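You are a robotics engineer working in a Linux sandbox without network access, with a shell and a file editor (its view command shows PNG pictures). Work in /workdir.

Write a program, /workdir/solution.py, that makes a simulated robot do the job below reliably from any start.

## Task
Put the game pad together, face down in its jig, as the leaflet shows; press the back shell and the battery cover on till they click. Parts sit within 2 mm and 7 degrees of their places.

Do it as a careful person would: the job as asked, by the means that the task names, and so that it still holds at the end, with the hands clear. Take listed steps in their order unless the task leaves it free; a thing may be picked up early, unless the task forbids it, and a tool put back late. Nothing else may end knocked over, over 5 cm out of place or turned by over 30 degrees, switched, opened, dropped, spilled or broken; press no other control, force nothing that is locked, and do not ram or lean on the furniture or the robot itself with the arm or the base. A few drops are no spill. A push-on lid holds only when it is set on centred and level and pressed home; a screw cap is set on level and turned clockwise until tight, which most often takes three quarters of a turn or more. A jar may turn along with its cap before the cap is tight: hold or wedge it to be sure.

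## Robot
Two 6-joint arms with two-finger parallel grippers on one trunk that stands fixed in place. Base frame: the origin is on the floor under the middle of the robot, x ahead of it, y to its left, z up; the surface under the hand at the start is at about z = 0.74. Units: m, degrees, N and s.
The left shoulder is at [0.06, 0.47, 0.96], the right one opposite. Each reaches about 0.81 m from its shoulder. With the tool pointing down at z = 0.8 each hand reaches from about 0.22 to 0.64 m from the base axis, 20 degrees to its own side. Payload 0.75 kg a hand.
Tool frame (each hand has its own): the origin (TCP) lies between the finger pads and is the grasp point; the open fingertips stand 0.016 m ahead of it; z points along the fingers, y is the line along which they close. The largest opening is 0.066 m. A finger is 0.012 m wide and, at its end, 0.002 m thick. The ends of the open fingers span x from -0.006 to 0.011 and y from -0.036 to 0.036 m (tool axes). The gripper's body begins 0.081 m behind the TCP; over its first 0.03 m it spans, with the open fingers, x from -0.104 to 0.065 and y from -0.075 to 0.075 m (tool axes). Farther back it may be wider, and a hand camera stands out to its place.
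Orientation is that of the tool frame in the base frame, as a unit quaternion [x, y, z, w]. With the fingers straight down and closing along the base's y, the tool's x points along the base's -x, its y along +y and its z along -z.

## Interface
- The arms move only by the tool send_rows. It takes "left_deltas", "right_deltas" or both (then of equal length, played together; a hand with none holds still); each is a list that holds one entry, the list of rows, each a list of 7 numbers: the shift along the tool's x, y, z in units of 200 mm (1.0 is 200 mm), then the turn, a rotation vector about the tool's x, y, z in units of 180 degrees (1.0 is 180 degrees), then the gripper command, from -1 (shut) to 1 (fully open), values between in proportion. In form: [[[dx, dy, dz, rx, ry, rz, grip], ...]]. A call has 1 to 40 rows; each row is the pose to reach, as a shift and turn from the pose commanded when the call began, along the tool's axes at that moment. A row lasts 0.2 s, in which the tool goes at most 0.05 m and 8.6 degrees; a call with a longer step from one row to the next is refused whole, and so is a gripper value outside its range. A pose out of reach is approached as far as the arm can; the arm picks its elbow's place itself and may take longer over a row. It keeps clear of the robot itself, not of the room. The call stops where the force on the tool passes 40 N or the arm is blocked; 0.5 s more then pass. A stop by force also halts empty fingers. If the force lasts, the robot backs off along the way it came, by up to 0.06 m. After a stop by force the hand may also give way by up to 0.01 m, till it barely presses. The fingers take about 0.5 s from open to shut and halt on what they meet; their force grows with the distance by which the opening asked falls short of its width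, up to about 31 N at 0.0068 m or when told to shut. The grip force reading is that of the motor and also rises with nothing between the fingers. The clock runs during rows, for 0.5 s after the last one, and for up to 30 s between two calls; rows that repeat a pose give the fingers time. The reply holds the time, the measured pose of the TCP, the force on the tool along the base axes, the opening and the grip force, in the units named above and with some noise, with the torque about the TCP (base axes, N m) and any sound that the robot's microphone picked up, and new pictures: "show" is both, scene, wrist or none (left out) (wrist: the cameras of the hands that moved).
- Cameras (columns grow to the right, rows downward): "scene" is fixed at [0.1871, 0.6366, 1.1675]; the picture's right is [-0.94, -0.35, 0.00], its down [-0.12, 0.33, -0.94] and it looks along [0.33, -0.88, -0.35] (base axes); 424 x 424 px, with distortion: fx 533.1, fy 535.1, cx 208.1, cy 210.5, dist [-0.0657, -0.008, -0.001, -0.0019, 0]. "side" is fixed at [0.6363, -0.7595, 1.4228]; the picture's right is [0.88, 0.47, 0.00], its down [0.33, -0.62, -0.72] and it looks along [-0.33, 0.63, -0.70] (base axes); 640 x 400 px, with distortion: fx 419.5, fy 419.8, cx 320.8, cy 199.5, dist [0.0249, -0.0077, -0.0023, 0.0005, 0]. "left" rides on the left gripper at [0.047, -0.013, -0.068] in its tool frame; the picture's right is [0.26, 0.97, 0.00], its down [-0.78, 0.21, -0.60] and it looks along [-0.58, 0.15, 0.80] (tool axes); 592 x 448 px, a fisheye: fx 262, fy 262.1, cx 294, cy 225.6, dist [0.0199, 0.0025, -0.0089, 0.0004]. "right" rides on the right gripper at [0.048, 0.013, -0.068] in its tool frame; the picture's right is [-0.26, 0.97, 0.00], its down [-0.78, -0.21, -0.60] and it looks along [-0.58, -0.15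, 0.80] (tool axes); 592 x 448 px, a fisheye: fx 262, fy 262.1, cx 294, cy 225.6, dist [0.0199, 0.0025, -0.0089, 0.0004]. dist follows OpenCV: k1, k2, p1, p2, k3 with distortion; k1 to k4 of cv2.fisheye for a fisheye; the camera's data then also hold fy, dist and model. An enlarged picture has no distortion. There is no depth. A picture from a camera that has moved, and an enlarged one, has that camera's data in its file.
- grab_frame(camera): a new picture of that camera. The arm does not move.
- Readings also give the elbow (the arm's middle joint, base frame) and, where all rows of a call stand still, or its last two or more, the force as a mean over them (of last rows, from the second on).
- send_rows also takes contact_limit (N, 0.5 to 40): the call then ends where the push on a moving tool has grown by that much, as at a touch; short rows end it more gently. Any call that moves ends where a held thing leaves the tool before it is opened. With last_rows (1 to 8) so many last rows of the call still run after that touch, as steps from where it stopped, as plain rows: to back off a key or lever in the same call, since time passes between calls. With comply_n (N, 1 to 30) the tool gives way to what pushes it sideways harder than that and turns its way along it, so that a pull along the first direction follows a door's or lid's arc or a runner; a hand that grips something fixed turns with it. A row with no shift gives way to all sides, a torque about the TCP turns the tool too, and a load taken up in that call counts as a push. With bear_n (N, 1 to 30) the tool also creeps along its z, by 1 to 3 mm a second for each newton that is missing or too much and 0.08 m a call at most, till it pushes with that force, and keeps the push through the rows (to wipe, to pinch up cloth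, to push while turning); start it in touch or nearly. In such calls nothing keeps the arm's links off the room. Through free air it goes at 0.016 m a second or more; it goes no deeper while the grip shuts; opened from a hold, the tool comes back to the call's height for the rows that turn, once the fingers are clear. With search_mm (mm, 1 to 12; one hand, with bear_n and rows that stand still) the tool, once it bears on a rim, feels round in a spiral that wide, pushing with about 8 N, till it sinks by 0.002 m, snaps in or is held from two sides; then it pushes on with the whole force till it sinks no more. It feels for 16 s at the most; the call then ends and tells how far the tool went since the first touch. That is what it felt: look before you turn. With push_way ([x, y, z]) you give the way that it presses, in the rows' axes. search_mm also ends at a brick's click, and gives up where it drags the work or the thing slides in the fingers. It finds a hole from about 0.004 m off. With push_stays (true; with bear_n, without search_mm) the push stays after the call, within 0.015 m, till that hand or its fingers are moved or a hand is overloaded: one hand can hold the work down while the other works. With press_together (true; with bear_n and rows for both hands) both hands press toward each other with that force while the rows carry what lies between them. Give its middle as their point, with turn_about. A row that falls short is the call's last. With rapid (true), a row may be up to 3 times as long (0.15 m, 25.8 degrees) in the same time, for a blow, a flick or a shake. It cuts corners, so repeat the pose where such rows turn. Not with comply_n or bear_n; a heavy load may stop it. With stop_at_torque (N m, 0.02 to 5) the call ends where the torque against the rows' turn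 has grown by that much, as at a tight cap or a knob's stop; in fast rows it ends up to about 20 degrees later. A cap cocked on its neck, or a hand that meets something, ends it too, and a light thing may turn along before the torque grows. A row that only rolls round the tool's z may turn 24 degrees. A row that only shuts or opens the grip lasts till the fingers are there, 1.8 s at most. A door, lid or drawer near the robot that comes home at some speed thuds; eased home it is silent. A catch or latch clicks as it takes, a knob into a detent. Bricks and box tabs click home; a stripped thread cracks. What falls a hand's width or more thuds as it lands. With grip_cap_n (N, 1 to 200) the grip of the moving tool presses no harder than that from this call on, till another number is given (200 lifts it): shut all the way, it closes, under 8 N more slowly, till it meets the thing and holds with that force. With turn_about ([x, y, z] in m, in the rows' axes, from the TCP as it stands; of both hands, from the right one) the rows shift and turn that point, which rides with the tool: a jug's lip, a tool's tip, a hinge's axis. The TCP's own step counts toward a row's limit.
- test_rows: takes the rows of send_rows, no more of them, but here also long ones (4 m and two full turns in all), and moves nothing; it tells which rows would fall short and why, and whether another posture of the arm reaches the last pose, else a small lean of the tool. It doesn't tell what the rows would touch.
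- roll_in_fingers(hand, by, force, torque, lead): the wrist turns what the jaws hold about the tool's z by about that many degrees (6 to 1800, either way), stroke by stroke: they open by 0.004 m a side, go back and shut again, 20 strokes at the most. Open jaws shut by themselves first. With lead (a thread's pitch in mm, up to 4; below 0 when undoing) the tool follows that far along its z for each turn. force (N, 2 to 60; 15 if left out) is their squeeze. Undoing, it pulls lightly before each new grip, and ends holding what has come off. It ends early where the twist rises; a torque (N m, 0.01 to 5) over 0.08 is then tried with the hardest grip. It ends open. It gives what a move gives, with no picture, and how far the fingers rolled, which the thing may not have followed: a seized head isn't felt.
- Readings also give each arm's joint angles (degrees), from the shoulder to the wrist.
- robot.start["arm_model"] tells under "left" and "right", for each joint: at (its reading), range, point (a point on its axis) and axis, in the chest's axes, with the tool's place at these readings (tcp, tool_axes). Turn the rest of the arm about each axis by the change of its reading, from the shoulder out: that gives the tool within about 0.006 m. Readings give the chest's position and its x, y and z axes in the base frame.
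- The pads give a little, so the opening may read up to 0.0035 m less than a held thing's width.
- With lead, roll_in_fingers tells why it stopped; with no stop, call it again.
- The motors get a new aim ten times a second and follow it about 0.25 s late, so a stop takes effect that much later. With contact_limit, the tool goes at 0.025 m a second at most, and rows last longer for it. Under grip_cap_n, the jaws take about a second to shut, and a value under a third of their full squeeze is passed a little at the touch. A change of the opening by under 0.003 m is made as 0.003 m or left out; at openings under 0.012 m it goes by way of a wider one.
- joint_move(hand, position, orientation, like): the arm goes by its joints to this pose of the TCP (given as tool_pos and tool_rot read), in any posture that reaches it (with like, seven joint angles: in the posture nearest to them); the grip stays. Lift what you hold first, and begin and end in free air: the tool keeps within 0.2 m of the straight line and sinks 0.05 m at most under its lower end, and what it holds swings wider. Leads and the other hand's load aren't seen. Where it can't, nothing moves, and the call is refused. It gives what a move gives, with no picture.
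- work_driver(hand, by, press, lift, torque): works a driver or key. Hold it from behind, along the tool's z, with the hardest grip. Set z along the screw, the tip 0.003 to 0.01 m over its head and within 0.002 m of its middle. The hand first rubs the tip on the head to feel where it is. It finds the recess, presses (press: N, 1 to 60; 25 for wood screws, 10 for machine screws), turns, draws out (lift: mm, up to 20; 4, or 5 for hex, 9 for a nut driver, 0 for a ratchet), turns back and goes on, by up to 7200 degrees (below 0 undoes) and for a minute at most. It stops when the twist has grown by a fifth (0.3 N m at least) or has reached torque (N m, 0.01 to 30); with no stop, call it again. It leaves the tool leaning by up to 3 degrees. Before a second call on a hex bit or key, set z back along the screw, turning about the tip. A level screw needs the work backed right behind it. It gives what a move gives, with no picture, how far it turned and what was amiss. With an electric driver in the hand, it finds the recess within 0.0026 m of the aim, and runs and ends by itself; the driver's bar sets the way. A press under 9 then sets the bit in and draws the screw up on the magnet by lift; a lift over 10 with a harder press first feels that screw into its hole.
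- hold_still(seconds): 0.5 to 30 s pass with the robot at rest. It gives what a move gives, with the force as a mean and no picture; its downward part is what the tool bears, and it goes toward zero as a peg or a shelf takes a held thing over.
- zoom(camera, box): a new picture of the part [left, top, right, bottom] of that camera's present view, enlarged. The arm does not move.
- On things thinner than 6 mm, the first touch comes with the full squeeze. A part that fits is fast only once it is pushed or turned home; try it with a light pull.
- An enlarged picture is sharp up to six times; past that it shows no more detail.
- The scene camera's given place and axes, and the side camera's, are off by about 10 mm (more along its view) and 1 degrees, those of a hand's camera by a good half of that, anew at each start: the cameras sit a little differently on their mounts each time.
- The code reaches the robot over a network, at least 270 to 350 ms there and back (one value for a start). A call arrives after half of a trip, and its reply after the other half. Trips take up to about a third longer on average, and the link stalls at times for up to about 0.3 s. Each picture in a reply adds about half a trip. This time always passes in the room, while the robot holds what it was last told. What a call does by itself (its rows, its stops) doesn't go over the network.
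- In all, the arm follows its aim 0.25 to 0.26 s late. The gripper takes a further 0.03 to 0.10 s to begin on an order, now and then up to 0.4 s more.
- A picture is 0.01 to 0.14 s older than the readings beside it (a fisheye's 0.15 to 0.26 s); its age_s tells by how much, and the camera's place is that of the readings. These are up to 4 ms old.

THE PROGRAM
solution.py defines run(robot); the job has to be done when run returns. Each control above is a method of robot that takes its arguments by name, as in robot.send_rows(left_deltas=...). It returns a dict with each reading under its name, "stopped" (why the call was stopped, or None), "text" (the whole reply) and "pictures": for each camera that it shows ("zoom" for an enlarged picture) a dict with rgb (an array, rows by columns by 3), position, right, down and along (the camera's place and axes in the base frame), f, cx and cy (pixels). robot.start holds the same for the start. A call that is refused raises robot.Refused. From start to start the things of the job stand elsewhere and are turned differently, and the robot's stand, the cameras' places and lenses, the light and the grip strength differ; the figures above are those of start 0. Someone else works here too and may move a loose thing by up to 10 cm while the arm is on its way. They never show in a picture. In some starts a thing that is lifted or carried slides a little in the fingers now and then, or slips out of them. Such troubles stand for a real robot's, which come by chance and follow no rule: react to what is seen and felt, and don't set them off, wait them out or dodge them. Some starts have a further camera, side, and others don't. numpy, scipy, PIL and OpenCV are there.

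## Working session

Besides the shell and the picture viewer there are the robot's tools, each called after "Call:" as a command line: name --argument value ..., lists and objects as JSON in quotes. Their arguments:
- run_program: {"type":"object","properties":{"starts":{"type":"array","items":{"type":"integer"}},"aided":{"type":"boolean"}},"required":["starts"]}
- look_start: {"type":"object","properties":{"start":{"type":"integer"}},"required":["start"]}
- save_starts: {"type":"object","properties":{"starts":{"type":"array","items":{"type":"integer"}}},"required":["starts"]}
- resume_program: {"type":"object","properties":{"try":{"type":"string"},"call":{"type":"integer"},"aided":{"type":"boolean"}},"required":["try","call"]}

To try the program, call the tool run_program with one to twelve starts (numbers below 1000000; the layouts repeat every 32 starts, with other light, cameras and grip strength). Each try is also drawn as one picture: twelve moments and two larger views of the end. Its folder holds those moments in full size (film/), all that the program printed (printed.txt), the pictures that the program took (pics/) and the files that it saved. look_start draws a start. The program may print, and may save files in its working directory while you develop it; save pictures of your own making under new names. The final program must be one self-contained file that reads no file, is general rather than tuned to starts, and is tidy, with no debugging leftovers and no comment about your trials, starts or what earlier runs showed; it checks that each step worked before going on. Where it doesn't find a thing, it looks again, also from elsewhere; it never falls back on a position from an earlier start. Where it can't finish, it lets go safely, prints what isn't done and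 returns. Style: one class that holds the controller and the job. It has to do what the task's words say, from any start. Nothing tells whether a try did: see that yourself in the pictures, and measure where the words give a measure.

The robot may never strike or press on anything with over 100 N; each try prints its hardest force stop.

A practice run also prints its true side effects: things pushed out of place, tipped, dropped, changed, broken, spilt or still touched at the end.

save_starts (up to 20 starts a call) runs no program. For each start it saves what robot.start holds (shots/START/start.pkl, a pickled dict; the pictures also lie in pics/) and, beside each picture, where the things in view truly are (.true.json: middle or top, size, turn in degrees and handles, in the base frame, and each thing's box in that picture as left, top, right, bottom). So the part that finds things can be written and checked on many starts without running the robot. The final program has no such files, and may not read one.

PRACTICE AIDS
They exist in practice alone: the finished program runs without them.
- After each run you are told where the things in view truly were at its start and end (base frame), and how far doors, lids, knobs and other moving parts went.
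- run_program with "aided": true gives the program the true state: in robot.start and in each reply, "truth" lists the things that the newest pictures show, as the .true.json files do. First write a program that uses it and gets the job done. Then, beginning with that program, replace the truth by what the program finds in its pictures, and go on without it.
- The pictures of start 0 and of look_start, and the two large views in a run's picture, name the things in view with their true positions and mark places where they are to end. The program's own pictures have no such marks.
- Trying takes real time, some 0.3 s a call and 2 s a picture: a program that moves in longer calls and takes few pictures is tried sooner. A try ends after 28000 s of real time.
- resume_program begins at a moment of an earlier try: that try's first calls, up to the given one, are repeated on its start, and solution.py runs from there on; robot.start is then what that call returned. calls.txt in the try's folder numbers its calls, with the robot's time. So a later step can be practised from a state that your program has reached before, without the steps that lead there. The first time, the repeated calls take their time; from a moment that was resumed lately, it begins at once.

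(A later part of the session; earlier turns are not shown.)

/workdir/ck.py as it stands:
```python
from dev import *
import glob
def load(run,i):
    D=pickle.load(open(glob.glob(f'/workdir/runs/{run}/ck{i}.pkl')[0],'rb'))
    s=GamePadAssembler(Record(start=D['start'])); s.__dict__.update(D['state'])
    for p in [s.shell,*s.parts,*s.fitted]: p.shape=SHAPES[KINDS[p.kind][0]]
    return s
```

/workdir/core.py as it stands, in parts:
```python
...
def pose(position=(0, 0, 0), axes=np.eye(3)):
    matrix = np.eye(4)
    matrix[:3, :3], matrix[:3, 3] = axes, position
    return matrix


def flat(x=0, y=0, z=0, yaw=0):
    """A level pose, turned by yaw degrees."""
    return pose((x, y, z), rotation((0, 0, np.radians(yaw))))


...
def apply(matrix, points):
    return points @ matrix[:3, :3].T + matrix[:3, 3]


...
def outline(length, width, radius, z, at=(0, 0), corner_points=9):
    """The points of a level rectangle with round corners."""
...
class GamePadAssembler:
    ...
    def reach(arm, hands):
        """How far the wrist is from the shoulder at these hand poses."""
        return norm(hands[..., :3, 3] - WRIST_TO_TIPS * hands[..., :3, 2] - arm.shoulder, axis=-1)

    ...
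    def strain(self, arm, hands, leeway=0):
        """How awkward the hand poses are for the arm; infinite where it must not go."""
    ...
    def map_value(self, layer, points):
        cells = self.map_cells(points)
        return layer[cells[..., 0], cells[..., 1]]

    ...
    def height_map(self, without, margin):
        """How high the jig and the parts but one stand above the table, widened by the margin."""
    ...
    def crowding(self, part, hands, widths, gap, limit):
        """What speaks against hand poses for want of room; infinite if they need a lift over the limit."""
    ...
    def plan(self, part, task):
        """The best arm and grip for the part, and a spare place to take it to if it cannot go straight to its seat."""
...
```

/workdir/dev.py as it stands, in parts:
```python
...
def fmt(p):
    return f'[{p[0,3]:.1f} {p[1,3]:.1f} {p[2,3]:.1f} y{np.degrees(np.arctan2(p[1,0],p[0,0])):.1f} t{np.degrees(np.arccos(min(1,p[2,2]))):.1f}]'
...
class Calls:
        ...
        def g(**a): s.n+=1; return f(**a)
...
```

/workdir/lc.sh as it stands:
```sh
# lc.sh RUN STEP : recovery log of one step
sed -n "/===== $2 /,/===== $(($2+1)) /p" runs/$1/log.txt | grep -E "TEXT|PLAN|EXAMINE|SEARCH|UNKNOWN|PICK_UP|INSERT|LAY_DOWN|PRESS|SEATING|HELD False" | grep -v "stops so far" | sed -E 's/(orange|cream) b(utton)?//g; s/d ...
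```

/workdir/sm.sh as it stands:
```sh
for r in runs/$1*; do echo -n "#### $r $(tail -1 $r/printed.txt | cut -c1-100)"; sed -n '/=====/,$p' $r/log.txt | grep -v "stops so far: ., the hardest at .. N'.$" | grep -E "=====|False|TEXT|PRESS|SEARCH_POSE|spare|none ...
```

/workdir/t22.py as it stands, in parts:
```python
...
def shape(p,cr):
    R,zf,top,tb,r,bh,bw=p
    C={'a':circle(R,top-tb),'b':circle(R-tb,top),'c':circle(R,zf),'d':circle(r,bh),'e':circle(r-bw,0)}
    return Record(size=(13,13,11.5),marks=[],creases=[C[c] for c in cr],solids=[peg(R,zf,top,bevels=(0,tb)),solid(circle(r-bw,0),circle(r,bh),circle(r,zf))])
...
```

Call:
run_program --starts '[16,17,18,19,20,21,48,49,50,51,52,53]'

```text
start 16: the program ran to its end; ended at 977 s after 409 calls; force stops 0; side effects: none; picture: runs/037_start16/film.png
truly, at the start (base frame, m): orange pad button middle [0.404, -0.115, 0.746], turned 150.0 degrees; cream pad button middle [0.401, -0.319, 0.746], turned -113.0 degrees; cream pad button middle [0.457, -0.123, 0.746], turned 173.0 degrees; orange pad button middle [0.641, -0.308, 0.746], turned -73.0 degrees; direction key middle [0.374, 0.063, 0.746], turned 73.0 degrees; start key strip middle [0.636, 0.088, 0.745], turned 120.0 degrees; contact rubber middle [0.502, 0.223, 0.756], turned -97.0 degrees; contact rubber middle [0.492, 0.148, 0.756], turned -97.0 degrees; pad circuit board middle [0.557, 0.178, 0.758], turned -97.0 degrees; battery pack middle [0.44, 0.026, 0.744], turned 58.0 degrees; back shell middle [0.521, -0.271, 0.749], turned 178.0 degrees; battery cover middle [0.381, -0.238, 0.746], turned 28.0 degrees; front shell middle [0.525, -0.05, 0.759], turned -90.0 degrees; alcohol bottle middle [0.425, -0.432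, 0.783], turned -80.0 degrees; polish bottle middle [0.35, -0.432, 0.776], turned -95.0 degrees; swab tube middle [0.505, -0.431, 0.783], turned -85.0 degrees
truly, at the end (base frame, m): orange pad button middle [0.525, -0.08, 0.753], turned 151.0 degrees; cream pad button middle [0.537, -0.092, 0.753], turned 4.0 degrees; cream pad button middle [0.525, -0.104, 0.753], turned -154.0 degrees; orange pad button middle [0.513, -0.092, 0.753], turned -4.0 degrees; direction key middle [0.525, -0.008, 0.753], turned 90.0 degrees; start key strip middle [0.519, -0.05, 0.753], turned 91.0 degrees; contact rubber middle [0.525, -0.092, 0.761], turned -90.0 degrees; contact rubber middle [0.525, -0.008, 0.761], turned 0.0 degrees; pad circuit board middle [0.525, -0.05, 0.766], turned -90.0 degrees; battery pack middle [0.525, -0.05, 0.778], turned 90.0 degrees; back shell middle [0.525, -0.05, 0.768], turned -90.0 degrees; battery cover middle [0.525, -0.05, 0.779], turned -90.0 degrees; polish bottle middle [0.35, -0.432, 0.776], turned -95.0 degrees; alcohol bottle middle [0.425, -0.432, 0.783], turned -80.0 degrees; yellow lead middle [0.422, 0.431, 0.743]; swab tube middle [0.505, -0.431, 0.783], turned -85.0 degrees
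done 968.5

start 17: the program ran to its end; ended at 1042 s after 437 calls; force stops 0; side effects: none; picture: runs/037_start17/film.png
truly, at the start (base frame, m): orange pad button middle [0.394, -0.102, 0.746], turned 15.0 degrees; cream pad button middle [0.32, -0.33, 0.746], turned 176.0 degrees; cream pad button middle [0.305, 0.008, 0.746], turned 162.0 degrees; orange pad button middle [0.445, -0.2, 0.746], turned -72.0 degrees; direction key middle [0.452, 0.312, 0.746], turned 111.0 degrees; start key strip middle [0.383, 0.179, 0.745], turned 40.0 degrees; contact rubber middle [0.51, 0.166, 0.756], turned -98.0 degrees; contact rubber middle [0.5, 0.09, 0.756], turned -98.0 degrees; pad circuit board middle [0.566, 0.12, 0.758], turned -98.0 degrees; battery pack middle [0.442, -0.329, 0.744], turned -38.0 degrees; back shell middle [0.54, -0.26, 0.749], turned -85.0 degrees; battery cover middle [0.336, -0.196, 0.746], turned 178.0 degrees; alcohol bottle middle [0.375, -0.432, 0.783], turned -80.0 degrees; swab tube middle [0.455, -0.431, 0.783], turned -85.0 degrees; polish bottle middle [0.3, -0.432, 0.776], turned -95.0 degrees; front shell middle [0.475, -0.05, 0.759], turned -90.0 degrees
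truly, at the end (base frame, m): orange pad button middle [0.475, -0.08, 0.753], turned -10.0 degrees; cream pad button middle [0.487, -0.092, 0.753], turned -44.0 degrees; cream pad button middle [0.475, -0.104, 0.753], turned -153.0 degrees; orange pad button middle [0.463, -0.092, 0.753], turned -29.0 degrees; direction key middle [0.475, -0.008, 0.753], turned 0.0 degrees; start key strip middle [0.469, -0.05, 0.753], turned -92.0 degrees; contact rubber middle [0.475, -0.092, 0.761], turned -90.0 degrees; contact rubber middle [0.475, -0.008, 0.761], turned -180.0 degrees; pad circuit board middle [0.474, -0.05, 0.766], turned -90.0 degrees; battery pack middle [0.475, -0.05, 0.778], turned 90.0 degrees; back shell middle [0.475, -0.05, 0.768], turned -90.0 degrees; battery cover middle [0.475, -0.05, 0.779], turned -90.0 degrees; polish bottle middle [0.3, -0.432, 0.776], turned -95.0 degrees; alcohol bottle middle [0.375, -0.432, 0.783], turned -80.0 degrees; yellow lead middle [0.372, 0.431, 0.743]; swab tube middle [0.455, -0.431, 0.783], turned -85.0 degrees
done 1033.9

start 18: the program ran to its end; ended at 839 s after 359 calls; force stops 0; side effects: none; picture: runs/037_start18/film.png
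truly, at the start (base frame, m): orange pad button middle [0.582, -0.133, 0.746], turned -52.0 degrees; cream pad button middle [0.334, -0.252, 0.746], turned 161.0 degrees; cream pad button middle [0.374, -0.039, 0.746], turned -28.0 degrees; orange pad button middle [0.304, -0.274, 0.746], turned 4.0 degrees; direction key middle [0.396, -0.206, 0.746], turned -167.0 degrees; start key strip middle [0.289, -0.088, 0.745], turned 107.0 degrees; contact rubber middle [0.43, 0.142, 0.756], turned -118.0 degrees; contact rubber middle [0.395, 0.075, 0.756], turned -118.0 degrees; pad circuit board middle [0.466, 0.08, 0.758], turned -118.0 degrees; battery pack middle [0.382, -0.138, 0.744], turned 122.0 degrees; back shell middle [0.521, -0.352, 0.749], turned 94.0 degrees; battery cover middle [0.312, -0.163, 0.746], turned 103.0 degrees; ribbed rest middle [0.44, 0.094, 0.747], turned -118.0 degrees; front shell middle [0.475, -0.15, 0.759], turned -90.0 degrees; swab tube middle [0.455, -0.531, 0.783], turned -85.0 degrees; contact spray can middle [0.535, -0.53, 0.792], turned -105.0 degrees
truly, at the end (base frame, m): orange pad button middle [0.463, -0.192, 0.753], turned 4.0 degrees; cream pad button middle [0.487, -0.192, 0.753], turned 84.0 degrees; cream pad button middle [0.475, -0.204, 0.753], turned -75.0 degrees; orange pad button middle [0.475, -0.18, 0.753], turned -11.0 degrees; direction key middle [0.475, -0.108, 0.753], turned -180.0 degrees; start key strip middle [0.469, -0.15, 0.753], turned 90.0 degrees; contact rubber middle [0.475, -0.108, 0.761], turned 180.0 degrees; contact rubber middle [0.476, -0.192, 0.761], turned -90.0 degrees; pad circuit board middle [0.475, -0.15, 0.766], turned -90.0 degrees; battery pack middle [0.475, -0.15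, 0.778], turned 90.0 degrees; back shell middle [0.475, -0.15, 0.768], turned 90.0 degrees; battery cover middle [0.475, -0.15, 0.779], turned 90.0 degrees; yellow lead middle [0.372, 0.331, 0.743]; yellow plug middle [0.484, 0.297, 0.746], turned -90.0 degrees; polish bottle middle [0.3, -0.532, 0.776], turned -95.0 degrees; yellow plug middle [0.49, 0.363, 0.746], turned -90.0 degrees
done 831.2

start 19: the program ran to its end; ended at 936 s after 377 calls; force stops 0; side effects: none; picture: runs/037_start19/film.png
truly, at the start (base frame, m): orange pad button middle [0.559, 0.118, 0.746], turned 163.0 degrees; cream pad button middle [0.399, 0.009, 0.746], turned -118.0 degrees; cream pad button middle [0.511, -0.199, 0.746], turned -47.0 degrees; orange pad button middle [0.433, -0.126, 0.746], turned 105.0 degrees; direction key middle [0.344, 0.037, 0.746], turned -16.0 degrees; start key strip middle [0.356, 0.259, 0.745], turned 177.0 degrees; contact rubber middle [0.426, 0.311, 0.756], turned -83.0 degrees; contact rubber middle [0.435, 0.235, 0.756], turned -83.0 degrees; pad circuit board middle [0.491, 0.281, 0.758], turned -83.0 degrees; battery pack middle [0.31, -0.217, 0.744], turned -51.0 degrees; back shell middle [0.578, -0.116, 0.749], turned 95.0 degrees; battery cover middle [0.329, 0.136, 0.746], turned 64.0 degrees; front shell middle [0.475, 0.05, 0.759], turned -90.0 degrees; alcohol bottle middle [0.375, -0.332, 0.783], turned -80.0 degrees; polish bottle middle [0.3, -0.332, 0.776], turned -95.0 degrees; swab tube middle [0.455, -0.331, 0.783], turned -85.0 degrees
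truly, at the end (base frame, m): orange pad button middle [0.463, 0.008, 0.753], turned 162.0 degrees; cream pad button middle [0.487, 0.008, 0.753], turned -86.0 degrees; cream pad button middle [0.475, -0.004, 0.753], turned 29.0 degrees; orange pad button middle [0.475, 0.02, 0.753], turned 74.0 degrees; direction key middle [0.475, 0.092, 0.753], turned 0.0 degrees; start key strip middle [0.469, 0.05, 0.753], turned -90.0 degrees; contact rubber middle [0.475, 0.092, 0.761], turned -180.0 degrees; contact rubber middle [0.475, 0.008, 0.761], turned -90.0 degrees; pad circuit board middle [0.475, 0.051, 0.766], turned -90.0 degrees; battery pack middle [0.475, 0.05, 0.778], turned -90.0 degrees; back shell middle [0.475, 0.05, 0.768], turned 90.0 degrees; battery cover middle [0.475, 0.05, 0.779], turned 90.0 degrees; polish bottle middle [0.3, -0.332, 0.776], turned -95.0 degrees; alcohol bottle middle [0.375, -0.332, 0.783], turned -80.0 degrees; swab tube middle [0.455, -0.331, 0.783], turned -85.0 degrees; ribbed rest middle [0.461, 0.277, 0.747], turned -83.0 degrees
done 926.8

start 20: the program ran to its end; ended at 954 s after 392 calls; force stops 0; side effects: none; picture: runs/037_start20/film.png
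truly, at the start (base frame, m): orange pad button middle [0.57, -0.248, 0.746], turned 61.0 degrees; cream pad button middle [0.394, -0.191, 0.746], turned -117.0 degrees; cream pad button middle [0.4, -0.064, 0.746], turned -55.0 degrees; orange pad button middle [0.459, -0.258, 0.746], turned 16.0 degrees; direction key middle [0.437, 0.125, 0.746], turned -152.0 degrees; start key strip middle [0.342, -0.033, 0.745], turned 71.0 degrees; contact rubber middle [0.533, 0.188, 0.756], turned -78.0 degrees; contact rubber middle [0.548, 0.114, 0.756], turned -78.0 degrees; pad circuit board middle [0.6, 0.163, 0.758], turned -78.0 degrees; battery pack middle [0.404, -0.121, 0.744], turned 7.0 degrees; back shell middle [0.526, -0.341, 0.749], turned -166.0 degrees; battery cover middle [0.613, -0.187, 0.746], turned -18.0 degrees; front shell middle [0.525, -0.1, 0.759], turned -90.0 degrees; polish bottle middle [0.35, -0.482, 0.776], turned -95.0 degrees; alcohol bottle middle [0.425, -0.482, 0.783], turned -80.0 degrees; ribbed rest middle [0.571, 0.157, 0.747], turned -78.0 degrees
truly, at the end (base frame, m): orange pad button middle [0.513, -0.142, 0.753], turned 105.0 degrees; cream pad button middle [0.525, -0.154, 0.753], turned -163.0 degrees; cream pad button middle [0.537, -0.142, 0.753], turned -76.0 degrees; orange pad button middle [0.525, -0.13, 0.753], turned 2.0 degrees; direction key middle [0.525, -0.058, 0.753], turned 180.0 degrees; start key strip middle [0.519, -0.1, 0.753], turned 90.0 degrees; contact rubber middle [0.525, -0.142, 0.761], turned -90.0 degrees; contact rubber middle [0.525, -0.058, 0.761], turned 0.0 degrees; pad circuit board middle [0.525, -0.1, 0.766], turned -90.0 degrees; battery pack middle [0.525, -0.1, 0.778],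 turned -90.0 degrees; back shell middle [0.525, -0.1, 0.768], turned -90.0 degrees; battery cover middle [0.525, -0.1, 0.779], turned -90.0 degrees; polish bottle middle [0.35, -0.482, 0.776], turned -95.0 degrees; yellow lead middle [0.422, 0.381, 0.743]; alcohol bottle middle [0.425, -0.482, 0.783], turned -80.0 degrees; swab tube middle [0.505, -0.481, 0.783], turned -85.0 degrees
done 944.9

start 21: the program ran to its end; ended at 860 s after 366 calls; force stops 0; side effects: none; picture: runs/037_start21/film.png
truly, at the start (base frame, m): orange pad button middle [0.323, -0.335, 0.746], turned -100.0 degrees; cream pad button middle [0.318, -0.132, 0.746], turned -75.0 degrees; cream pad button middle [0.589, -0.068, 0.746], turned 164.0 degrees; orange pad button middle [0.304, -0.089, 0.746], turned 93.0 degrees; direction key middle [0.369, 0.072, 0.746], turned 91.0 degrees; start key strip middle [0.379, -0.091, 0.745], turned -78.0 degrees; contact rubber middle [0.505, 0.099, 0.756], turned -94.0 degrees; contact rubber middle [0.499, 0.023, 0.756], turned -94.0 degrees; pad circuit board middle [0.563, 0.056, 0.758], turned -94.0 degrees; battery pack middle [0.39, -0.293, 0.744], turned -137.0 degrees; back shell middle [0.438, -0.407, 0.749], turned -165.0 degrees; battery cover middle [0.307, -0.014, 0.746], turned -97.0 degrees; front shell middle [0.475, -0.15, 0.759], turned -90.0 degrees; ribbed rest middle [0.533, 0.059, 0.747], turned -94.0 degrees; swab tube middle [0.455, -0.531, 0.783], turned -85.0 degrees; alcohol bottle middle [0.375, -0.532, 0.783], turned -80.0 degrees
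truly, at the end (base frame, m): orange pad button middle [0.463, -0.192, 0.753], turned -100.0 degrees; cream pad button middle [0.487, -0.192, 0.753], turned 178.0 degrees; cream pad button middle [0.475, -0.204, 0.753], turned 119.0 degrees; orange pad button middle [0.475, -0.18, 0.753], turned 47.0 degrees; direction key middle [0.475, -0.108, 0.753], turned 90.0 degrees; start key strip middle [0.469, -0.15, 0.753], turned -90.0 degrees; contact rubber middle [0.475, -0.108, 0.761], turned -180.0 degrees; contact rubber middle [0.475, -0.192, 0.761], turned -90.0 degrees; pad circuit board middle [0.474, -0.15, 0.766], turned -90.0 degrees; battery pack middle [0.475, -0.15, 0.778], turned -90.0 degrees; back shell middle [0.475, -0.15, 0.768], turned -90.0 degrees; battery cover middle [0.475, -0.15, 0.779], turned -90.0 degrees; polish bottle middle [0.3, -0.532, 0.776], turned -95.0 degrees; alcohol bottle middle [0.375, -0.532, 0.783], turned -80.0 degrees; swab tube middle [0.455, -0.531, 0.783], turned -85.0 degrees; front shell middle [0.475, -0.15, 0.759], turned -90.0 degrees
done 851.6

start 48: the program ran to its end; ended at 961 s after 402 calls; force stops 0; side effects: none; picture: runs/037_start48/film.png
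truly, at the start (base frame, m): orange pad button middle [0.404, -0.115, 0.746], turned 150.0 degrees; cream pad button middle [0.402, -0.319, 0.746], turned -113.0 degrees; cream pad button middle [0.457, -0.123, 0.746], turned 173.0 degrees; orange pad button middle [0.641, -0.308, 0.746], turned -73.0 degrees; direction key middle [0.374, 0.064, 0.746], turned 73.0 degrees; start key strip middle [0.636, 0.089, 0.745], turned 120.0 degrees; contact rubber middle [0.501, 0.224, 0.756], turned -97.0 degrees; contact rubber middle [0.492, 0.148, 0.756], turned -97.0 degrees; pad circuit board middle [0.557, 0.178, 0.758], turned -97.0 degrees; battery pack middle [0.44, 0.026, 0.744], turned 58.0 degrees; back shell middle [0.521, -0.271, 0.749], turned 178.0 degrees; battery cover middle [0.381, -0.238, 0.746], turned 28.0 degrees; ribbed rest middle [0.528, 0.182, 0.747], turned -97.0 degrees; front shell middle [0.525, -0.05, 0.759], turned -90.0 degrees; polish bottle middle [0.35, -0.432, 0.776], turned -95.0 degrees; alcohol bottle middle [0.425, -0.432, 0.783], turned -80.0 degrees
truly, at the end (base frame, m): orange pad button middle [0.525, -0.079, 0.753], turned 88.0 degrees; cream pad button middle [0.537, -0.092, 0.753], turned 4.0 degrees; cream pad button middle [0.525, -0.104, 0.753], turned 147.0 degrees; orange pad button middle [0.513, -0.092, 0.753], turned -15.0 degrees; direction key middle [0.525, -0.008, 0.753], turned 90.0 degrees; start key strip middle [0.519, -0.05, 0.753], turned 90.0 degrees; contact rubber middle [0.525, -0.092, 0.761], turned -90.0 degrees; contact rubber middle [0.525, -0.008, 0.761], turned 0.0 degrees; pad circuit board middle [0.525, -0.05, 0.766], turned -90.0 degrees; battery pack middle [0.525, -0.05, 0.778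], turned 90.0 degrees; back shell middle [0.525, -0.05, 0.768], turned -90.0 degrees; battery cover middle [0.525, -0.05, 0.779], turned -90.0 degrees; polish bottle middle [0.35, -0.432, 0.776], turned -95.0 degrees; alcohol bottle middle [0.425, -0.432, 0.783], turned -80.0 degrees; yellow lead middle [0.422, 0.431, 0.743]; swab tube middle [0.505, -0.431, 0.783], turned -85.0 degrees
done 952.1

start 49: the program ran to its end; ended at 997 s after 415 calls; force stops 0; side effects: none; picture: runs/037_start49/film.png
truly, at the start (base frame, m): orange pad button middle [0.394, -0.102, 0.746], turned 15.0 degrees; cream pad button middle [0.32, -0.33, 0.746], turned 176.0 degrees; cream pad button middle [0.305, 0.008, 0.746], turned 162.0 degrees; orange pad button middle [0.445, -0.2, 0.746], turned -72.0 degrees; direction key middle [0.452, 0.312, 0.746], turned 111.0 degrees; start key strip middle [0.383, 0.179, 0.745], turned 40.0 degrees; contact rubber middle [0.51, 0.166, 0.756], turned -98.0 degrees; contact rubber middle [0.5, 0.09, 0.756], turned -98.0 degrees; pad circuit board middle [0.566, 0.12, 0.758], turned -98.0 degrees; battery pack middle [0.442, -0.329, 0.744], turned -38.0 degrees; back shell middle [0.54, -0.26, 0.749], turned -85.0 degrees; battery cover middle [0.336, -0.196, 0.746], turned 178.0 degrees; alcohol bottle middle [0.375, -0.432, 0.783], turned -80.0 degrees; polish bottle middle [0.3, -0.432, 0.776], turned -95.0 degrees; swab tube middle [0.455, -0.431, 0.783], turned -85.0 degrees; front shell middle [0.475, -0.05, 0.759], turned -90.0 degrees
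truly, at the end (base frame, m): orange pad button middle [0.475, -0.08, 0.753], turned 0.0 degrees; cream pad button middle [0.475, -0.104, 0.753], turned -33.0 degrees; cream pad button middle [0.487, -0.092, 0.753], turned -166.0 degrees; orange pad button middle [0.463, -0.092, 0.753], turned -73.0 degrees; direction key middle [0.475, -0.008, 0.753], turned 0.0 degrees; start key strip middle [0.469, -0.05, 0.753], turned -90.0 degrees; contact rubber middle [0.476, -0.092, 0.761], turned -90.0 degrees; contact rubber middle [0.474, -0.008, 0.761], turned -180.0 degrees; pad circuit board middle [0.475, -0.05, 0.766], turned -90.0 degrees; battery pack middle [0.475, -0.05, 0.778], turned 90.0 degrees; back shell middle [0.475, -0.05, 0.768], turned -90.0 degrees; battery cover middle [0.475, -0.05, 0.779], turned -90.0 degrees; polish bottle middle [0.3, -0.432, 0.776], turned -95.0 degrees; alcohol bottle middle [0.375, -0.432, 0.783], turned -80.0 degrees; yellow lead middle [0.372, 0.431, 0.743]; swab tube middle [0.455, -0.431, 0.783], turned -85.0 degrees
done 988.5

start 50: the program ran to its end; ended at 797 s after 336 calls; force stops 0; side effects: none; picture: runs/037_start50/film.png
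truly, at the start (base frame, m): orange pad button middle [0.582, -0.133, 0.746], turned -52.0 degrees; cream pad button middle [0.334, -0.251, 0.746], turned 161.0 degrees; cream pad button middle [0.374, -0.039, 0.746], turned -28.0 degrees; orange pad button middle [0.304, -0.274, 0.746], turned 4.0 degrees; direction key middle [0.396, -0.206, 0.746], turned -167.0 degrees; start key strip middle [0.289, -0.087, 0.745], turned 107.0 degrees; contact rubber middle [0.43, 0.142, 0.756], turned -118.0 degrees; contact rubber middle [0.395, 0.075, 0.756], turned -118.0 degrees; pad circuit board middle [0.466, 0.08, 0.758], turned -118.0 degrees; battery pack middle [0.382, -0.138, 0.744], turned 122.0 degrees; back shell middle [0.522, -0.352, 0.749], turned 94.0 degrees; battery cover middle [0.312, -0.163, 0.746], turned 103.0 degrees; ribbed rest middle [0.44, 0.094, 0.747], turned -118.0 degrees; front shell middle [0.475, -0.15, 0.759], turned -90.0 degrees; yellow lead middle [0.372, 0.331, 0.743]; yellow plug middle [0.484, 0.297, 0.746], turned -90.0 degrees
truly, at the end (base frame, m): orange pad button middle [0.463, -0.192, 0.753], turned -3.0 degrees; cream pad button middle [0.487, -0.192, 0.753], turned 89.0 degrees; cream pad button middle [0.475, -0.203, 0.753], turned 1.0 degrees; orange pad button middle [0.475, -0.18, 0.753], turned -10.0 degrees; direction key middle [0.475, -0.108, 0.753], turned -180.0 degrees; start key strip middle [0.469, -0.15, 0.753], turned 90.0 degrees; contact rubber middle [0.475, -0.192, 0.761], turned -90.0 degrees; contact rubber middle [0.475, -0.107, 0.761], turned 180.0 degrees; pad circuit board middle [0.475, -0.15, 0.766], turned -90.0 degrees; battery pack middle [0.475, -0.149, 0.778], turned 90.0 degrees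; back shell middle [0.475, -0.15, 0.768], turned 90.0 degrees; battery cover middle [0.475, -0.15, 0.779], turned 90.0 degrees; yellow lead middle [0.372, 0.331, 0.743]; yellow plug middle [0.484, 0.297, 0.746], turned -90.0 degrees; polish bottle middle [0.3, -0.532, 0.776], turned -95.0 degrees; yellow plug middle [0.49, 0.363, 0.746], turned -90.0 degrees
done 789.1

start 51: the program ran to its end; ended at 831 s after 344 calls; force stops 0; side effects: none; picture: runs/037_start51/film.png
truly, at the start (base frame, m): orange pad button middle [0.559, 0.118, 0.746], turned 163.0 degrees; cream pad button middle [0.399, 0.009, 0.746], turned -118.0 degrees; cream pad button middle [0.511, -0.199, 0.746], turned -47.0 degrees; orange pad button middle [0.433, -0.126, 0.746], turned 105.0 degrees; direction key middle [0.344, 0.036, 0.746], turned -16.0 degrees; start key strip middle [0.356, 0.259, 0.745], turned 177.0 degrees; contact rubber middle [0.426, 0.311, 0.756], turned -83.0 degrees; contact rubber middle [0.436, 0.235, 0.756], turned -83.0 degrees; pad circuit board middle [0.491, 0.281, 0.758], turned -83.0 degrees; battery pack middle [0.31, -0.217, 0.744], turned -51.0 degrees; back shell middle [0.578, -0.116, 0.749], turned 95.0 degrees; battery cover middle [0.329, 0.136, 0.746], turned 64.0 degrees; ribbed rest middle [0.462, 0.277, 0.747], turned -83.0 degrees; front shell middle [0.475, 0.05, 0.759], turned -90.0 degrees; alcohol bottle middle [0.375, -0.332, 0.783], turned -80.0 degrees; polish bottle middle [0.3, -0.332, 0.776], turned -95.0 degrees
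truly, at the end (base frame, m): orange pad button middle [0.463, 0.008, 0.753], turned 116.0 degrees; cream pad button middle [0.487, 0.008, 0.753], turned -141.0 degrees; cream pad button middle [0.475, -0.004, 0.753], turned 44.0 degrees; orange pad button middle [0.475, 0.02, 0.753], turned -178.0 degrees; direction key middle [0.475, 0.092, 0.753], turned 0.0 degrees; start key strip middle [0.469, 0.05, 0.753], turned -90.0 degrees; contact rubber middle [0.475, 0.092, 0.761], turned 180.0 degrees; contact rubber middle [0.475, 0.008, 0.761], turned -90.0 degrees; pad circuit board middle [0.475, 0.05, 0.766], turned -90.0 degrees; battery pack middle [0.475, 0.05, 0.778], turned -90.0 degrees; back shell middle [0.475, 0.05, 0.768], turned 90.0 degrees; battery cover middle [0.475, 0.05, 0.779], turned 90.0 degrees; polish bottle middle [0.3, -0.332, 0.776], turned -95.0 degrees; alcohol bottle middle [0.375, -0.332, 0.783], turned -80.0 degrees; swab tube middle [0.455, -0.331, 0.783], turned -85.0 degrees; ribbed rest middle [0.462, 0.277, 0.747], turned -83.0 degrees
done 822.1

start 52: the program ran to its end; ended at 898 s after 385 calls; force stops 0; side effects: none; picture: runs/037_start52/film.png
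truly, at the start (base frame, m): orange pad button middle [0.57, -0.248, 0.746], turned 61.0 degrees; cream pad button middle [0.394, -0.191, 0.746], turned -117.0 degrees; cream pad button middle [0.4, -0.064, 0.746], turned -55.0 degrees; orange pad button middle [0.459, -0.258, 0.746], turned 16.0 degrees; direction key middle [0.437, 0.125, 0.746], turned -152.0 degrees; start key strip middle [0.342, -0.033, 0.745], turned 71.0 degrees; contact rubber middle [0.533, 0.188, 0.756], turned -78.0 degrees; contact rubber middle [0.548, 0.114, 0.756], turned -78.0 degrees; pad circuit board middle [0.6, 0.163, 0.758], turned -78.0 degrees; battery pack middle [0.404, -0.121, 0.744], turned 7.0 degrees; back shell middle [0.526, -0.341, 0.749], turned -166.0 degrees; battery cover middle [0.613, -0.187, 0.746], turned -18.0 degrees; alcohol bottle middle [0.425, -0.482, 0.783], turned -80.0 degrees; polish bottle middle [0.35, -0.482, 0.776], turned -95.0 degrees; swab tube middle [0.505, -0.481, 0.783], turned -85.0 degrees; front shell middle [0.525, -0.1, 0.759], turned -90.0 degrees
truly, at the end (base frame, m): orange pad button middle [0.513, -0.142, 0.753], turned 106.0 degrees; cream pad button middle [0.525, -0.154, 0.753], turned -86.0 degrees; cream pad button middle [0.537, -0.142, 0.753], turned -25.0 degrees; orange pad button middle [0.525, -0.13, 0.753], turned 1.0 degrees; direction key middle [0.525, -0.058, 0.753], turned -180.0 degrees; start key strip middle [0.519, -0.1, 0.753], turned 91.0 degrees; contact rubber middle [0.524, -0.142, 0.761], turned -90.0 degrees; contact rubber middle [0.525, -0.058, 0.761], turned 0.0 degrees; pad circuit board middle [0.525, -0.1, 0.766], turned -90.0 degrees; battery pack middle [0.525, -0.1, 0.778], turned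 -90.0 degrees; back shell middle [0.525, -0.1, 0.768], turned -90.0 degrees; battery cover middle [0.525, -0.1, 0.779], turned -90.0 degrees; polish bottle middle [0.35, -0.482, 0.776], turned -95.0 degrees; yellow lead middle [0.422, 0.381, 0.743]; alcohol bottle middle [0.425, -0.482, 0.783], turned -80.0 degrees; swab tube middle [0.505, -0.481, 0.783], turned -85.0 degrees
done 889.1

start 53: the program ran to its end; ended at 869 s after 368 calls; force stops 0; side effects: none; picture: runs/037_start53/film.png
truly, at the start (base frame, m): orange pad button middle [0.323, -0.335, 0.746], turned -100.0 degrees; cream pad button middle [0.318, -0.132, 0.746], turned -75.0 degrees; cream pad button middle [0.589, -0.068, 0.746], turned 164.0 degrees; orange pad button middle [0.304, -0.089, 0.746], turned 93.0 degrees; direction key middle [0.369, 0.072, 0.746], turned 91.0 degrees; start key strip middle [0.379, -0.091, 0.745], turned -78.0 degrees; contact rubber middle [0.505, 0.099, 0.756], turned -94.0 degrees; contact rubber middle [0.499, 0.023, 0.756], turned -94.0 degrees; pad circuit board middle [0.563, 0.056, 0.758], turned -94.0 degrees; battery pack middle [0.39, -0.293, 0.744], turned -137.0 degrees; back shell middle [0.438, -0.407, 0.749], turned -165.0 degrees; battery cover middle [0.307, -0.014, 0.746], turned -97.0 degrees; front shell middle [0.475, -0.15, 0.759], turned -90.0 degrees; ribbed rest middle [0.533, 0.059, 0.747], turned -94.0 degrees; alcohol bottle middle [0.375, -0.532, 0.783], turned -80.0 degrees; polish bottle middle [0.3, -0.532, 0.776], turned -95.0 degrees
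truly, at the end (base frame, m): orange pad button middle [0.463, -0.192, 0.753], turned -100.0 degrees; cream pad button middle [0.487, -0.192, 0.753], turned -164.0 degrees; cream pad button middle [0.475, -0.204, 0.753], turned 104.0 degrees; orange pad button middle [0.475, -0.18, 0.753], turned 46.0 degrees; direction key middle [0.475, -0.108, 0.753], turned 89.0 degrees; start key strip middle [0.469, -0.15, 0.753], turned -90.0 degrees; contact rubber middle [0.475, -0.108, 0.761], turned -180.0 degrees; contact rubber middle [0.475, -0.192, 0.761], turned -90.0 degrees; pad circuit board middle [0.475, -0.15, 0.766], turned -90.0 degrees; battery pack middle [0.476, -0.15, 0.778], turned -90.0 degrees; back shell middle [0.475, -0.15, 0.768], turned -90.0 degrees; battery cover middle [0.475, -0.15, 0.779], turned -90.0 degrees; yellow lead middle [0.372, 0.331, 0.743]; polish bottle middle [0.3, -0.532, 0.776], turned -95.0 degrees; alcohol bottle middle [0.375, -0.532, 0.783], turned -80.0 degrees; swab tube middle [0.455, -0.531, 0.783], turned -85.0 degrees
done 860.9
```

```bash
cd /workdir && cp core.py old/core_037.py && sh sm.sh 037 | sed -E 's/< *[0-9.]+ SEARCH_POSE True[^>]*>/o/g' | cut -c1-700
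```

```text
#### runs/037_start16 done 968.5 |dire ops. |star < 205.1 PLAN none start strip [638.1 78.9 741.4 y-63.4 t0.0]>Rps. |oran opss. |oran p. |crea ps.pt. |crea ops. |rubb p. |rubb Rpp. |boar Rpps. |back p.*P. |batt ps. |cove ps.*P. |end 
#### runs/037_start17 done 1033.9 |dire p. |star Rp. |oran pss. |oran ps. |crea ops.pt.pt. |crea pss. |rubb p. |rubb Rp < 670.1 TEXT ['stopped in row 15 (right hand): the held thing left the > < 670.1 HELD False 0.0 chg [ 0. 0. -0. -0. -0. 0.] [25.8 -24.2 38.9 y> < 670.1 INSERT False> < 674.8 SEARCH_POSE False [448.2 -84.0 761.3 y172.3 t4.5] 0.58 83> < 674.8 EXAMINE False [451.0 -84.6 756.1 y-8.7 t0.5]> op. |boar Rp. |back p.*P. |batt pss.pt. |cove ps.*P. |end 
#### runs/037_start18 done 831.2 |dire op. |star p. |oran op. |oran ps. |crea ops.pt. |crea op. |rubb Rpps. |rubb p. |boar Rp. |back p.*P. |batt pss.pt. |cove p.*P. |end 
#### runs/037_start19 done 926.8 |dire p. |star ps. |oran pss. |oran ops. |crea ops.pt. |crea ps. |rubb ps. |rubb p. |boar p. |back op.*P. |batt Rps. |cove ps.*P. |end 
#### runs/037_start20 done 944.9 |dire Rp. |star ps. |oran ps. |oran ps. |crea ops.pt. |crea ops. |rubb Rpp. |rubb Rpp. |boar Rpp. |back p.*P. |batt p. |cove ps.*P. |end 
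#### runs/037_start21 done 851.6 |dire p. |star p. |oran ps. |oran p. |crea ops. |crea ps. |rubb Rpp. |rubb ps. |boar Rpp. |back p.*P. |batt ps. |cove ps.*P. |end 
#### runs/037_start48 done 952.1 |dire op. |star R ops. |oran p. |oran ps. |crea ops. |crea ps. |rubb p. |rubb Rpps. |boar Rpp. |back p.*P. |batt ps. |cove p.*P. |end 
#### runs/037_start49 done 988.5 |dire p. |star Rps. |oran pss. |oran ps. |crea ops.pt.pt. |crea ps. |rubb p. |rubb Rpp. |boar Rpsss. |back op.*P. |batt pss. |cove ps.*P. |end 
#### runs/037_start50 done 789.1 |dire p. |star ps. |oran op. |oran ps. |crea < 332.1 SEARCH_POSE False [343.2 -258.2 745.0 y29.3 t80.2] 0.52 7> < 332.1 EXAMINE False [340.2 -253.8 740.6 y-90.0 t0.0]> op. |crea op. |rubb p. |rubb Rpp. |boar Rp. |back p.*P. |batt pss. |cove p.*P. |end 
#### runs/037_start51 done 822.1 |dire p. |star ps. |oran < 248.2 SEARCH_POSE False [448.4 -125.5 745.7 y75.7 t80.1] 0.52 7> < 248.2 EXAMINE False [442.9 -123.5 740.2 y-45.0 t0.0]>p. |oran p. |crea ops. |crea ops. |rubb p. |rubb p. |boar p. |back op.*P. |batt Rps. |cove ps.*P. |end 
#### runs/037_start52 done 889.1 |dire Rp. |star p. |oran ps. |oran p. |crea ps.pt. |crea ps. |rubb Rpp. |rubb Rpp. |boar Rpp. |back p.*P. |batt ps. |cove ps.*P. |end 
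#### runs/037_start53 done 860.9 |dire op. |star p. |oran op. |oran op. |crea ps. |crea ps. |rubb Rpp. |rubb p. |boar Rpp. |back p.*P. |batt < 724.1 PICK_UP False> < 727.4 SEARCH_POSE False [382.8 -296.3 740.2 y-46.5 t0.2] 0.31 -68> < 727.4 EXAMINE False [382.9 -296.1 739.7 y42.7 t0.1]>ps.pt. |cove ps.*P. |end 
```

View /workdir/runs/037_start17/film.png

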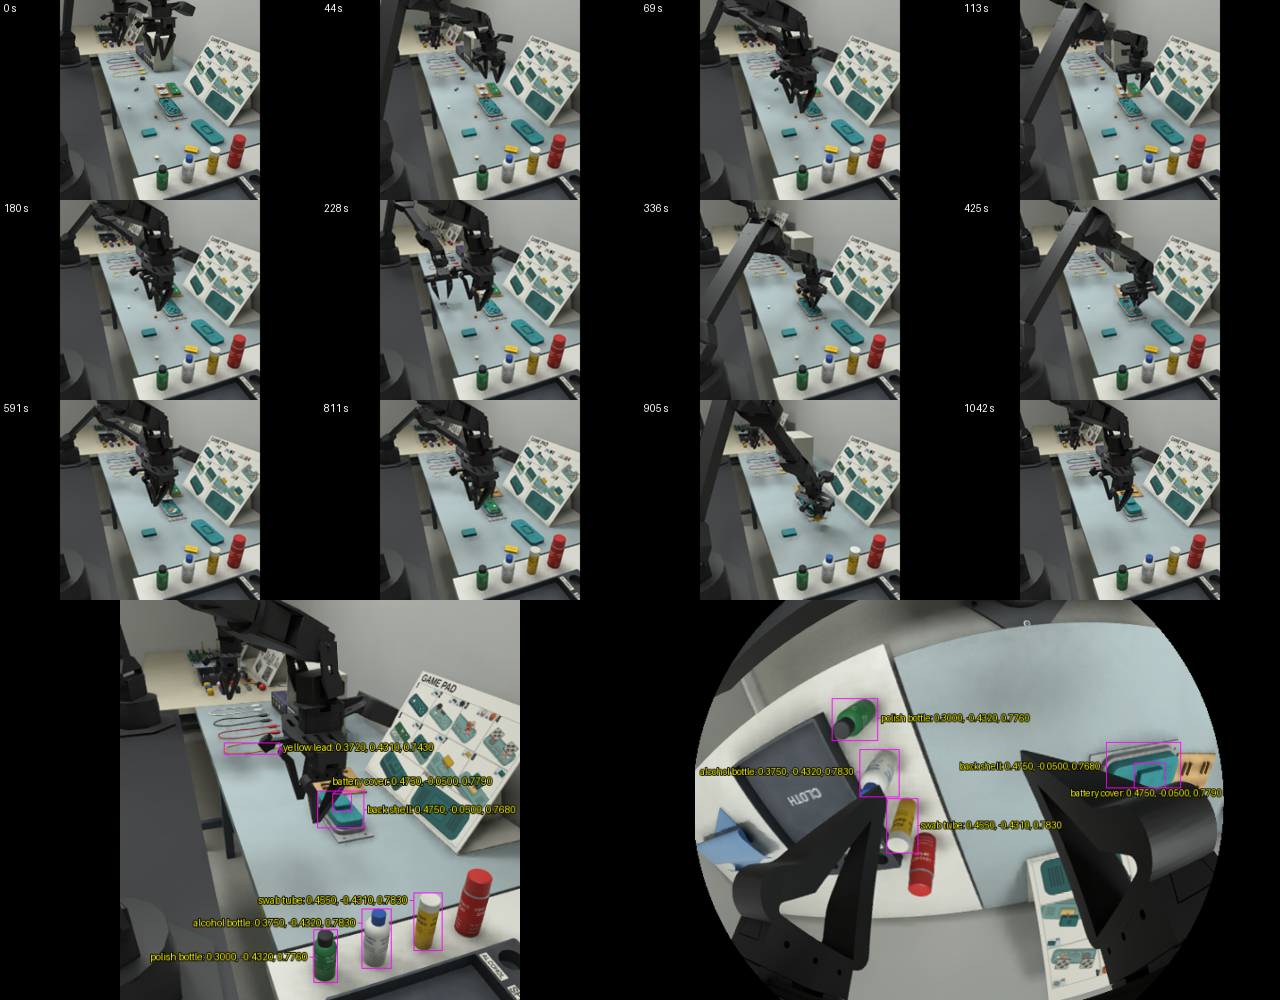

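```bash
cd /workdir && sh lc.sh 037_start16 1 900; sh lc.sh 037_start48 1 900; grep -h "PLAN" runs/03[57]*/log.txt | grep -v none | sed -E 's/.*PLAN (.*) \[([0-9.]+) (-?[0-9.]+).*(left|right) c([0-9.]+) .*/\5 \1 \2 \3 \4/' | sort -rn | awk '!s[$2 $3 int($4/10)]++' | head -14; cat > t37.py <<'E'
from ck import *
s=load('037_start16',1); task=STEPS[1]; part=[p for p in s.parts if p.kind==task.kind][0]
for x,y,yaw in [(638,79,-63),(636,88,-60),(637,84,-60)]:
    part.pose=flat(x,y,s.table,yaw)
    grips=s.grips(part.kind); hands,widths=np.array([g.hand for g in grips]),np.array([g.width for g in grips])
    picks=part.pose@hands; c=s.crowding(part,picks,widths,PICK_GAP,1.5)
    print(x,y,'crowd ok',np.isfinite(c).sum(),'of',len(c),[ (np.isfinite(s.strain(a,picks)).sum(),np.isfinite(s.strain(a,picks)+c).sum(),s.reach(a,picks).min().round(), np.round((s.strain(a,picks)+c).min(),1)) for a in s.arms])
E
python t37.py
```

```text
 PLAN none [638 78 741 y-63 t0]; EX T [638 79 741 y-61 t0]; PLAN [638 79 741 y-61 t0] left c37 w11 l6.5 tilt40 spare [410 -20 741 y-15 t0]; PICK_UP T; LAY_DOWN; PLAN [410 -20 741 y-15 t0] right c6.1 w32 l6.5 tilt30; EX T [409 -21 742 y-14 t0]; PLAN [409 -21 742 y-14 t0] right c6.1 w32 l6.5 tilt30; PICK_UP T; INSERT T; SEATING T [ 0.11 -0.17 0.21 0.35 -0.06 -0.41];

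 PLAN [638 79 740 y-61 t0] left c38 w11 l6.5 tilt40 spare [390 -40 740 y-15 t0]; SP T [638 79 740 y119 t3] 0.92 178; EX T [638 79 741 y-60 t0]; PLAN [638 79 741 y-60 t0] left c37 w11 l6.5 tilt40 spare [390 -40 740 y-15 t0]; PICK_UP T; LAY_DOWN; PLAN [390 -40 740 y-15 t0] right c6.9 w32 l6.5 tilt25; EX T [389 -40 741 y-14 t0]; PLAN [389 -40 741 y-14 t0] right c6.9 w32 l6.5 tilt25; PICK_UP T; INSERT T; SEATING T [-0 -0.01 0.46 0.29 -0.08 -0.28];

43.1 rubber 431.2 -64.2 right
38.1 start strip 638.2 79.2 left
36.6 rubber 451.0 -84.6 right
33.4 board 609.5 203.3 left
28.9 board 555.5 50.7 left
28.3 board 558.8 51.2 left
28.2 board 558.6 50.6 left
28.0 board 554.3 50.9 left
27.4 board 592.4 142.0 left
26.9 board 588.7 141.4 left
26.7 board 566.6 108.9 left
26.6 board 566.7 110.1 left
25.4 board 527.7 61.6 right
23.3 board 558.7 169.8 left
638 79 crowd ok 108 of 108 [(np.int64(2), np.int64(2), np.float64(585.0), np.float64(10.6)), (np.int64(0), np.int64(0), np.float64(670.0), np.float64(inf))]
636 88 crowd ok 108 of 108 [(np.int64(2), np.int64(2), np.float64(575.0), np.float64(7.6)), (np.int64(0), np.int64(0), np.float64(673.0), np.float64(inf))]
637 84 crowd ok 108 of 108 [(np.int64(2), np.int64(2), np.float64(577.0), np.float64(8.4)), (np.int64(0), np.int64(0), np.float64(671.0), np.float64(inf))]
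```

```bash
cd /workdir && cat > t38.py <<'E'
from ck import *
seen={}
for r in sorted(glob.glob('runs/03[2-7]*'))[::-1]:
    k=int(r.split('start')[1])%32
    if k in seen or not os.path.exists(r+'/ck0.pkl'): continue
    try: s=load(os.path.basename(r),0)
    except Exception as e: continue
    seen[k]=s.shell.pose[:2,3],[(p.kind,p.pose[:2,3]) for p in s.parts]
rows=[]
for k,(c,ps) in seen.items():
    for kind,p in ps: rows.append((round(min(norm(p-(60,470)),norm(p-(60,-470)))),k,kind,p.round().tolist(),(p-c).round().tolist()))
rows.sort(reverse=True); print(len(seen))
for r in rows[:14]: print(r)
print(sorted((round(min(norm(c-(60,470)),norm(c-(60,-470)))),c.round().tolist()) for c,_ in seen.values())[::-1][:6])
P=np.array([r[3] for r in rows]); Q=np.array([r[4] for r in rows]); print(P.min(0),P.max(0),Q.min(0),Q.max(0))
E
python t38.py
```

```text
21
(700, 9, 'cover', [589.0, -11.0], [109.0, 37.0])
(698, 16, 'start strip', [638.0, 79.0], [113.0, 136.0])
(697, 11, 'direction key', [589.0, 16.0], [116.0, 13.0])
(692, 12, 'orange button', [598.0, -34.0], [120.0, 67.0])
(683, 3, 'orange button', [590.0, 39.0], [64.0, 136.0])
(677, 7, 'battery', [572.0, -27.0], [96.0, 29.0])
(666, 6, 'battery', [574.0, 48.0], [99.0, 53.0])
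(663, 2, 'start strip', [599.0, 83.0], [123.0, 127.0])
(659, 21, 'cream button', [587.0, -74.0], [117.0, 80.0])
(649, 21, 'board', [556.0, 51.0], [86.0, 205.0])
(643, 1, 'orange button', [680.0, -298.0], [110.0, -197.0])
(641, 8, 'back shell', [613.0, -144.0], [88.0, -144.0])
(639, 5, 'start strip', [598.0, -125.0], [122.0, -28.0])
(638, 3, 'start strip', [604.0, -136.0], [78.0, -39.0])
[(662, [528.0, 3.0]), (661, [525.0, -0.0]), (629, [570.0, -101.0]), (624, [473.0, 3.0]), (623, [525.0, -56.0]), (623, [475.0, -6.0])]
[ 287. -424.] [680. 386.] [-194. -284.] [150. 362.]
```

```bash
cd /workdir && grep -h " mv " runs/03[57]*/log.txt | awk '$NF>=586' | awk '{print $NF}' | sort -n | uniq -c | tr '\n' ' '; echo; grep -h " mv " runs/03[57]*/log.txt | awk '$NF>=592' | cut -c1-150 | head -8; cat > t39.py <<'E'
from ck import *
import sys
rng=np.random.default_rng(0); res=Counter(); bad=[]
runs=['037_start16','037_start17','037_start19','037_start18','037_start20']
for i in (0,1,2,9,10,11):
    for k in range(int(sys.argv[1])):
        r=runs[k%5]; s=load(r,i); task=STEPS[i]; part=[p for p in s.parts if p.kind==task.kind][0]
        free=ndimage.distance_transform_edt(s.mat&(s.height_map(part,0)+s.clutter<1))
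        for _ in range(4000):
            p=np.array([rng.uniform(500,690),rng.uniform(-300,300)]); d=min(norm(p-(60,470)),norm(p-(60,-470)))
            P=flat(*p,s.table,rng.uniform(0,360))
            if float(sys.argv[2])<d<float(sys.argv[3]) and p[0]<s.shell.pose[0,3]+135 and s.map_value(free,apply(P,outline(*part.shape.size[:2],1,0))).min()>14: break
        else: continue
        part.pose=P; pl=s.plan(part,task); res[task.kind,pl is not None]+=1
        if pl is None: bad.append((r,task.kind,fmt(P),round(d)))
print(sorted(res.items())); [print(b) for b in bad[:8]]
E
time python t39.py 15 685 705
```

```text
      2 590 
[(('back shell', False), 8), (('back shell', True), 1), (('battery', False), 8), (('battery', True), 7), (('cover', False), 5), (('cover', True), 10), (('direction key', True), 15), (('orange button', True), 15), (('start strip', False), 5), (('start strip', True), 10)]
('037_start16', 'start strip', '[629.1 -71.1 741.4 y-92.5 t0.0]', 695)
('037_start17', 'start strip', '[587.9 -8.2 740.1 y-108.4 t0.0]', 701)
('037_start18', 'start strip', '[586.3 18.7 741.0 y-93.3 t0.0]', 693)
('037_start18', 'start strip', '[584.2 -19.7 741.0 y88.4 t0.0]', 691)
('037_start20', 'start strip', '[605.0 32.0 740.0 y101.1 t0.0]', 699)
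('037_start16', 'back shell', '[587.4 -2.9 741.4 y-70.5 t0.0]', 704)
('037_start20', 'back shell', '[587.5 -27.9 740.0 y115.8 t0.0]', 688)
('037_start16', 'back shell', '[627.3 -64.7 741.4 y-88.9 t0.0]', 697)
real	1m0.895s
user	0m58.777s
sys	0m2.123s
```

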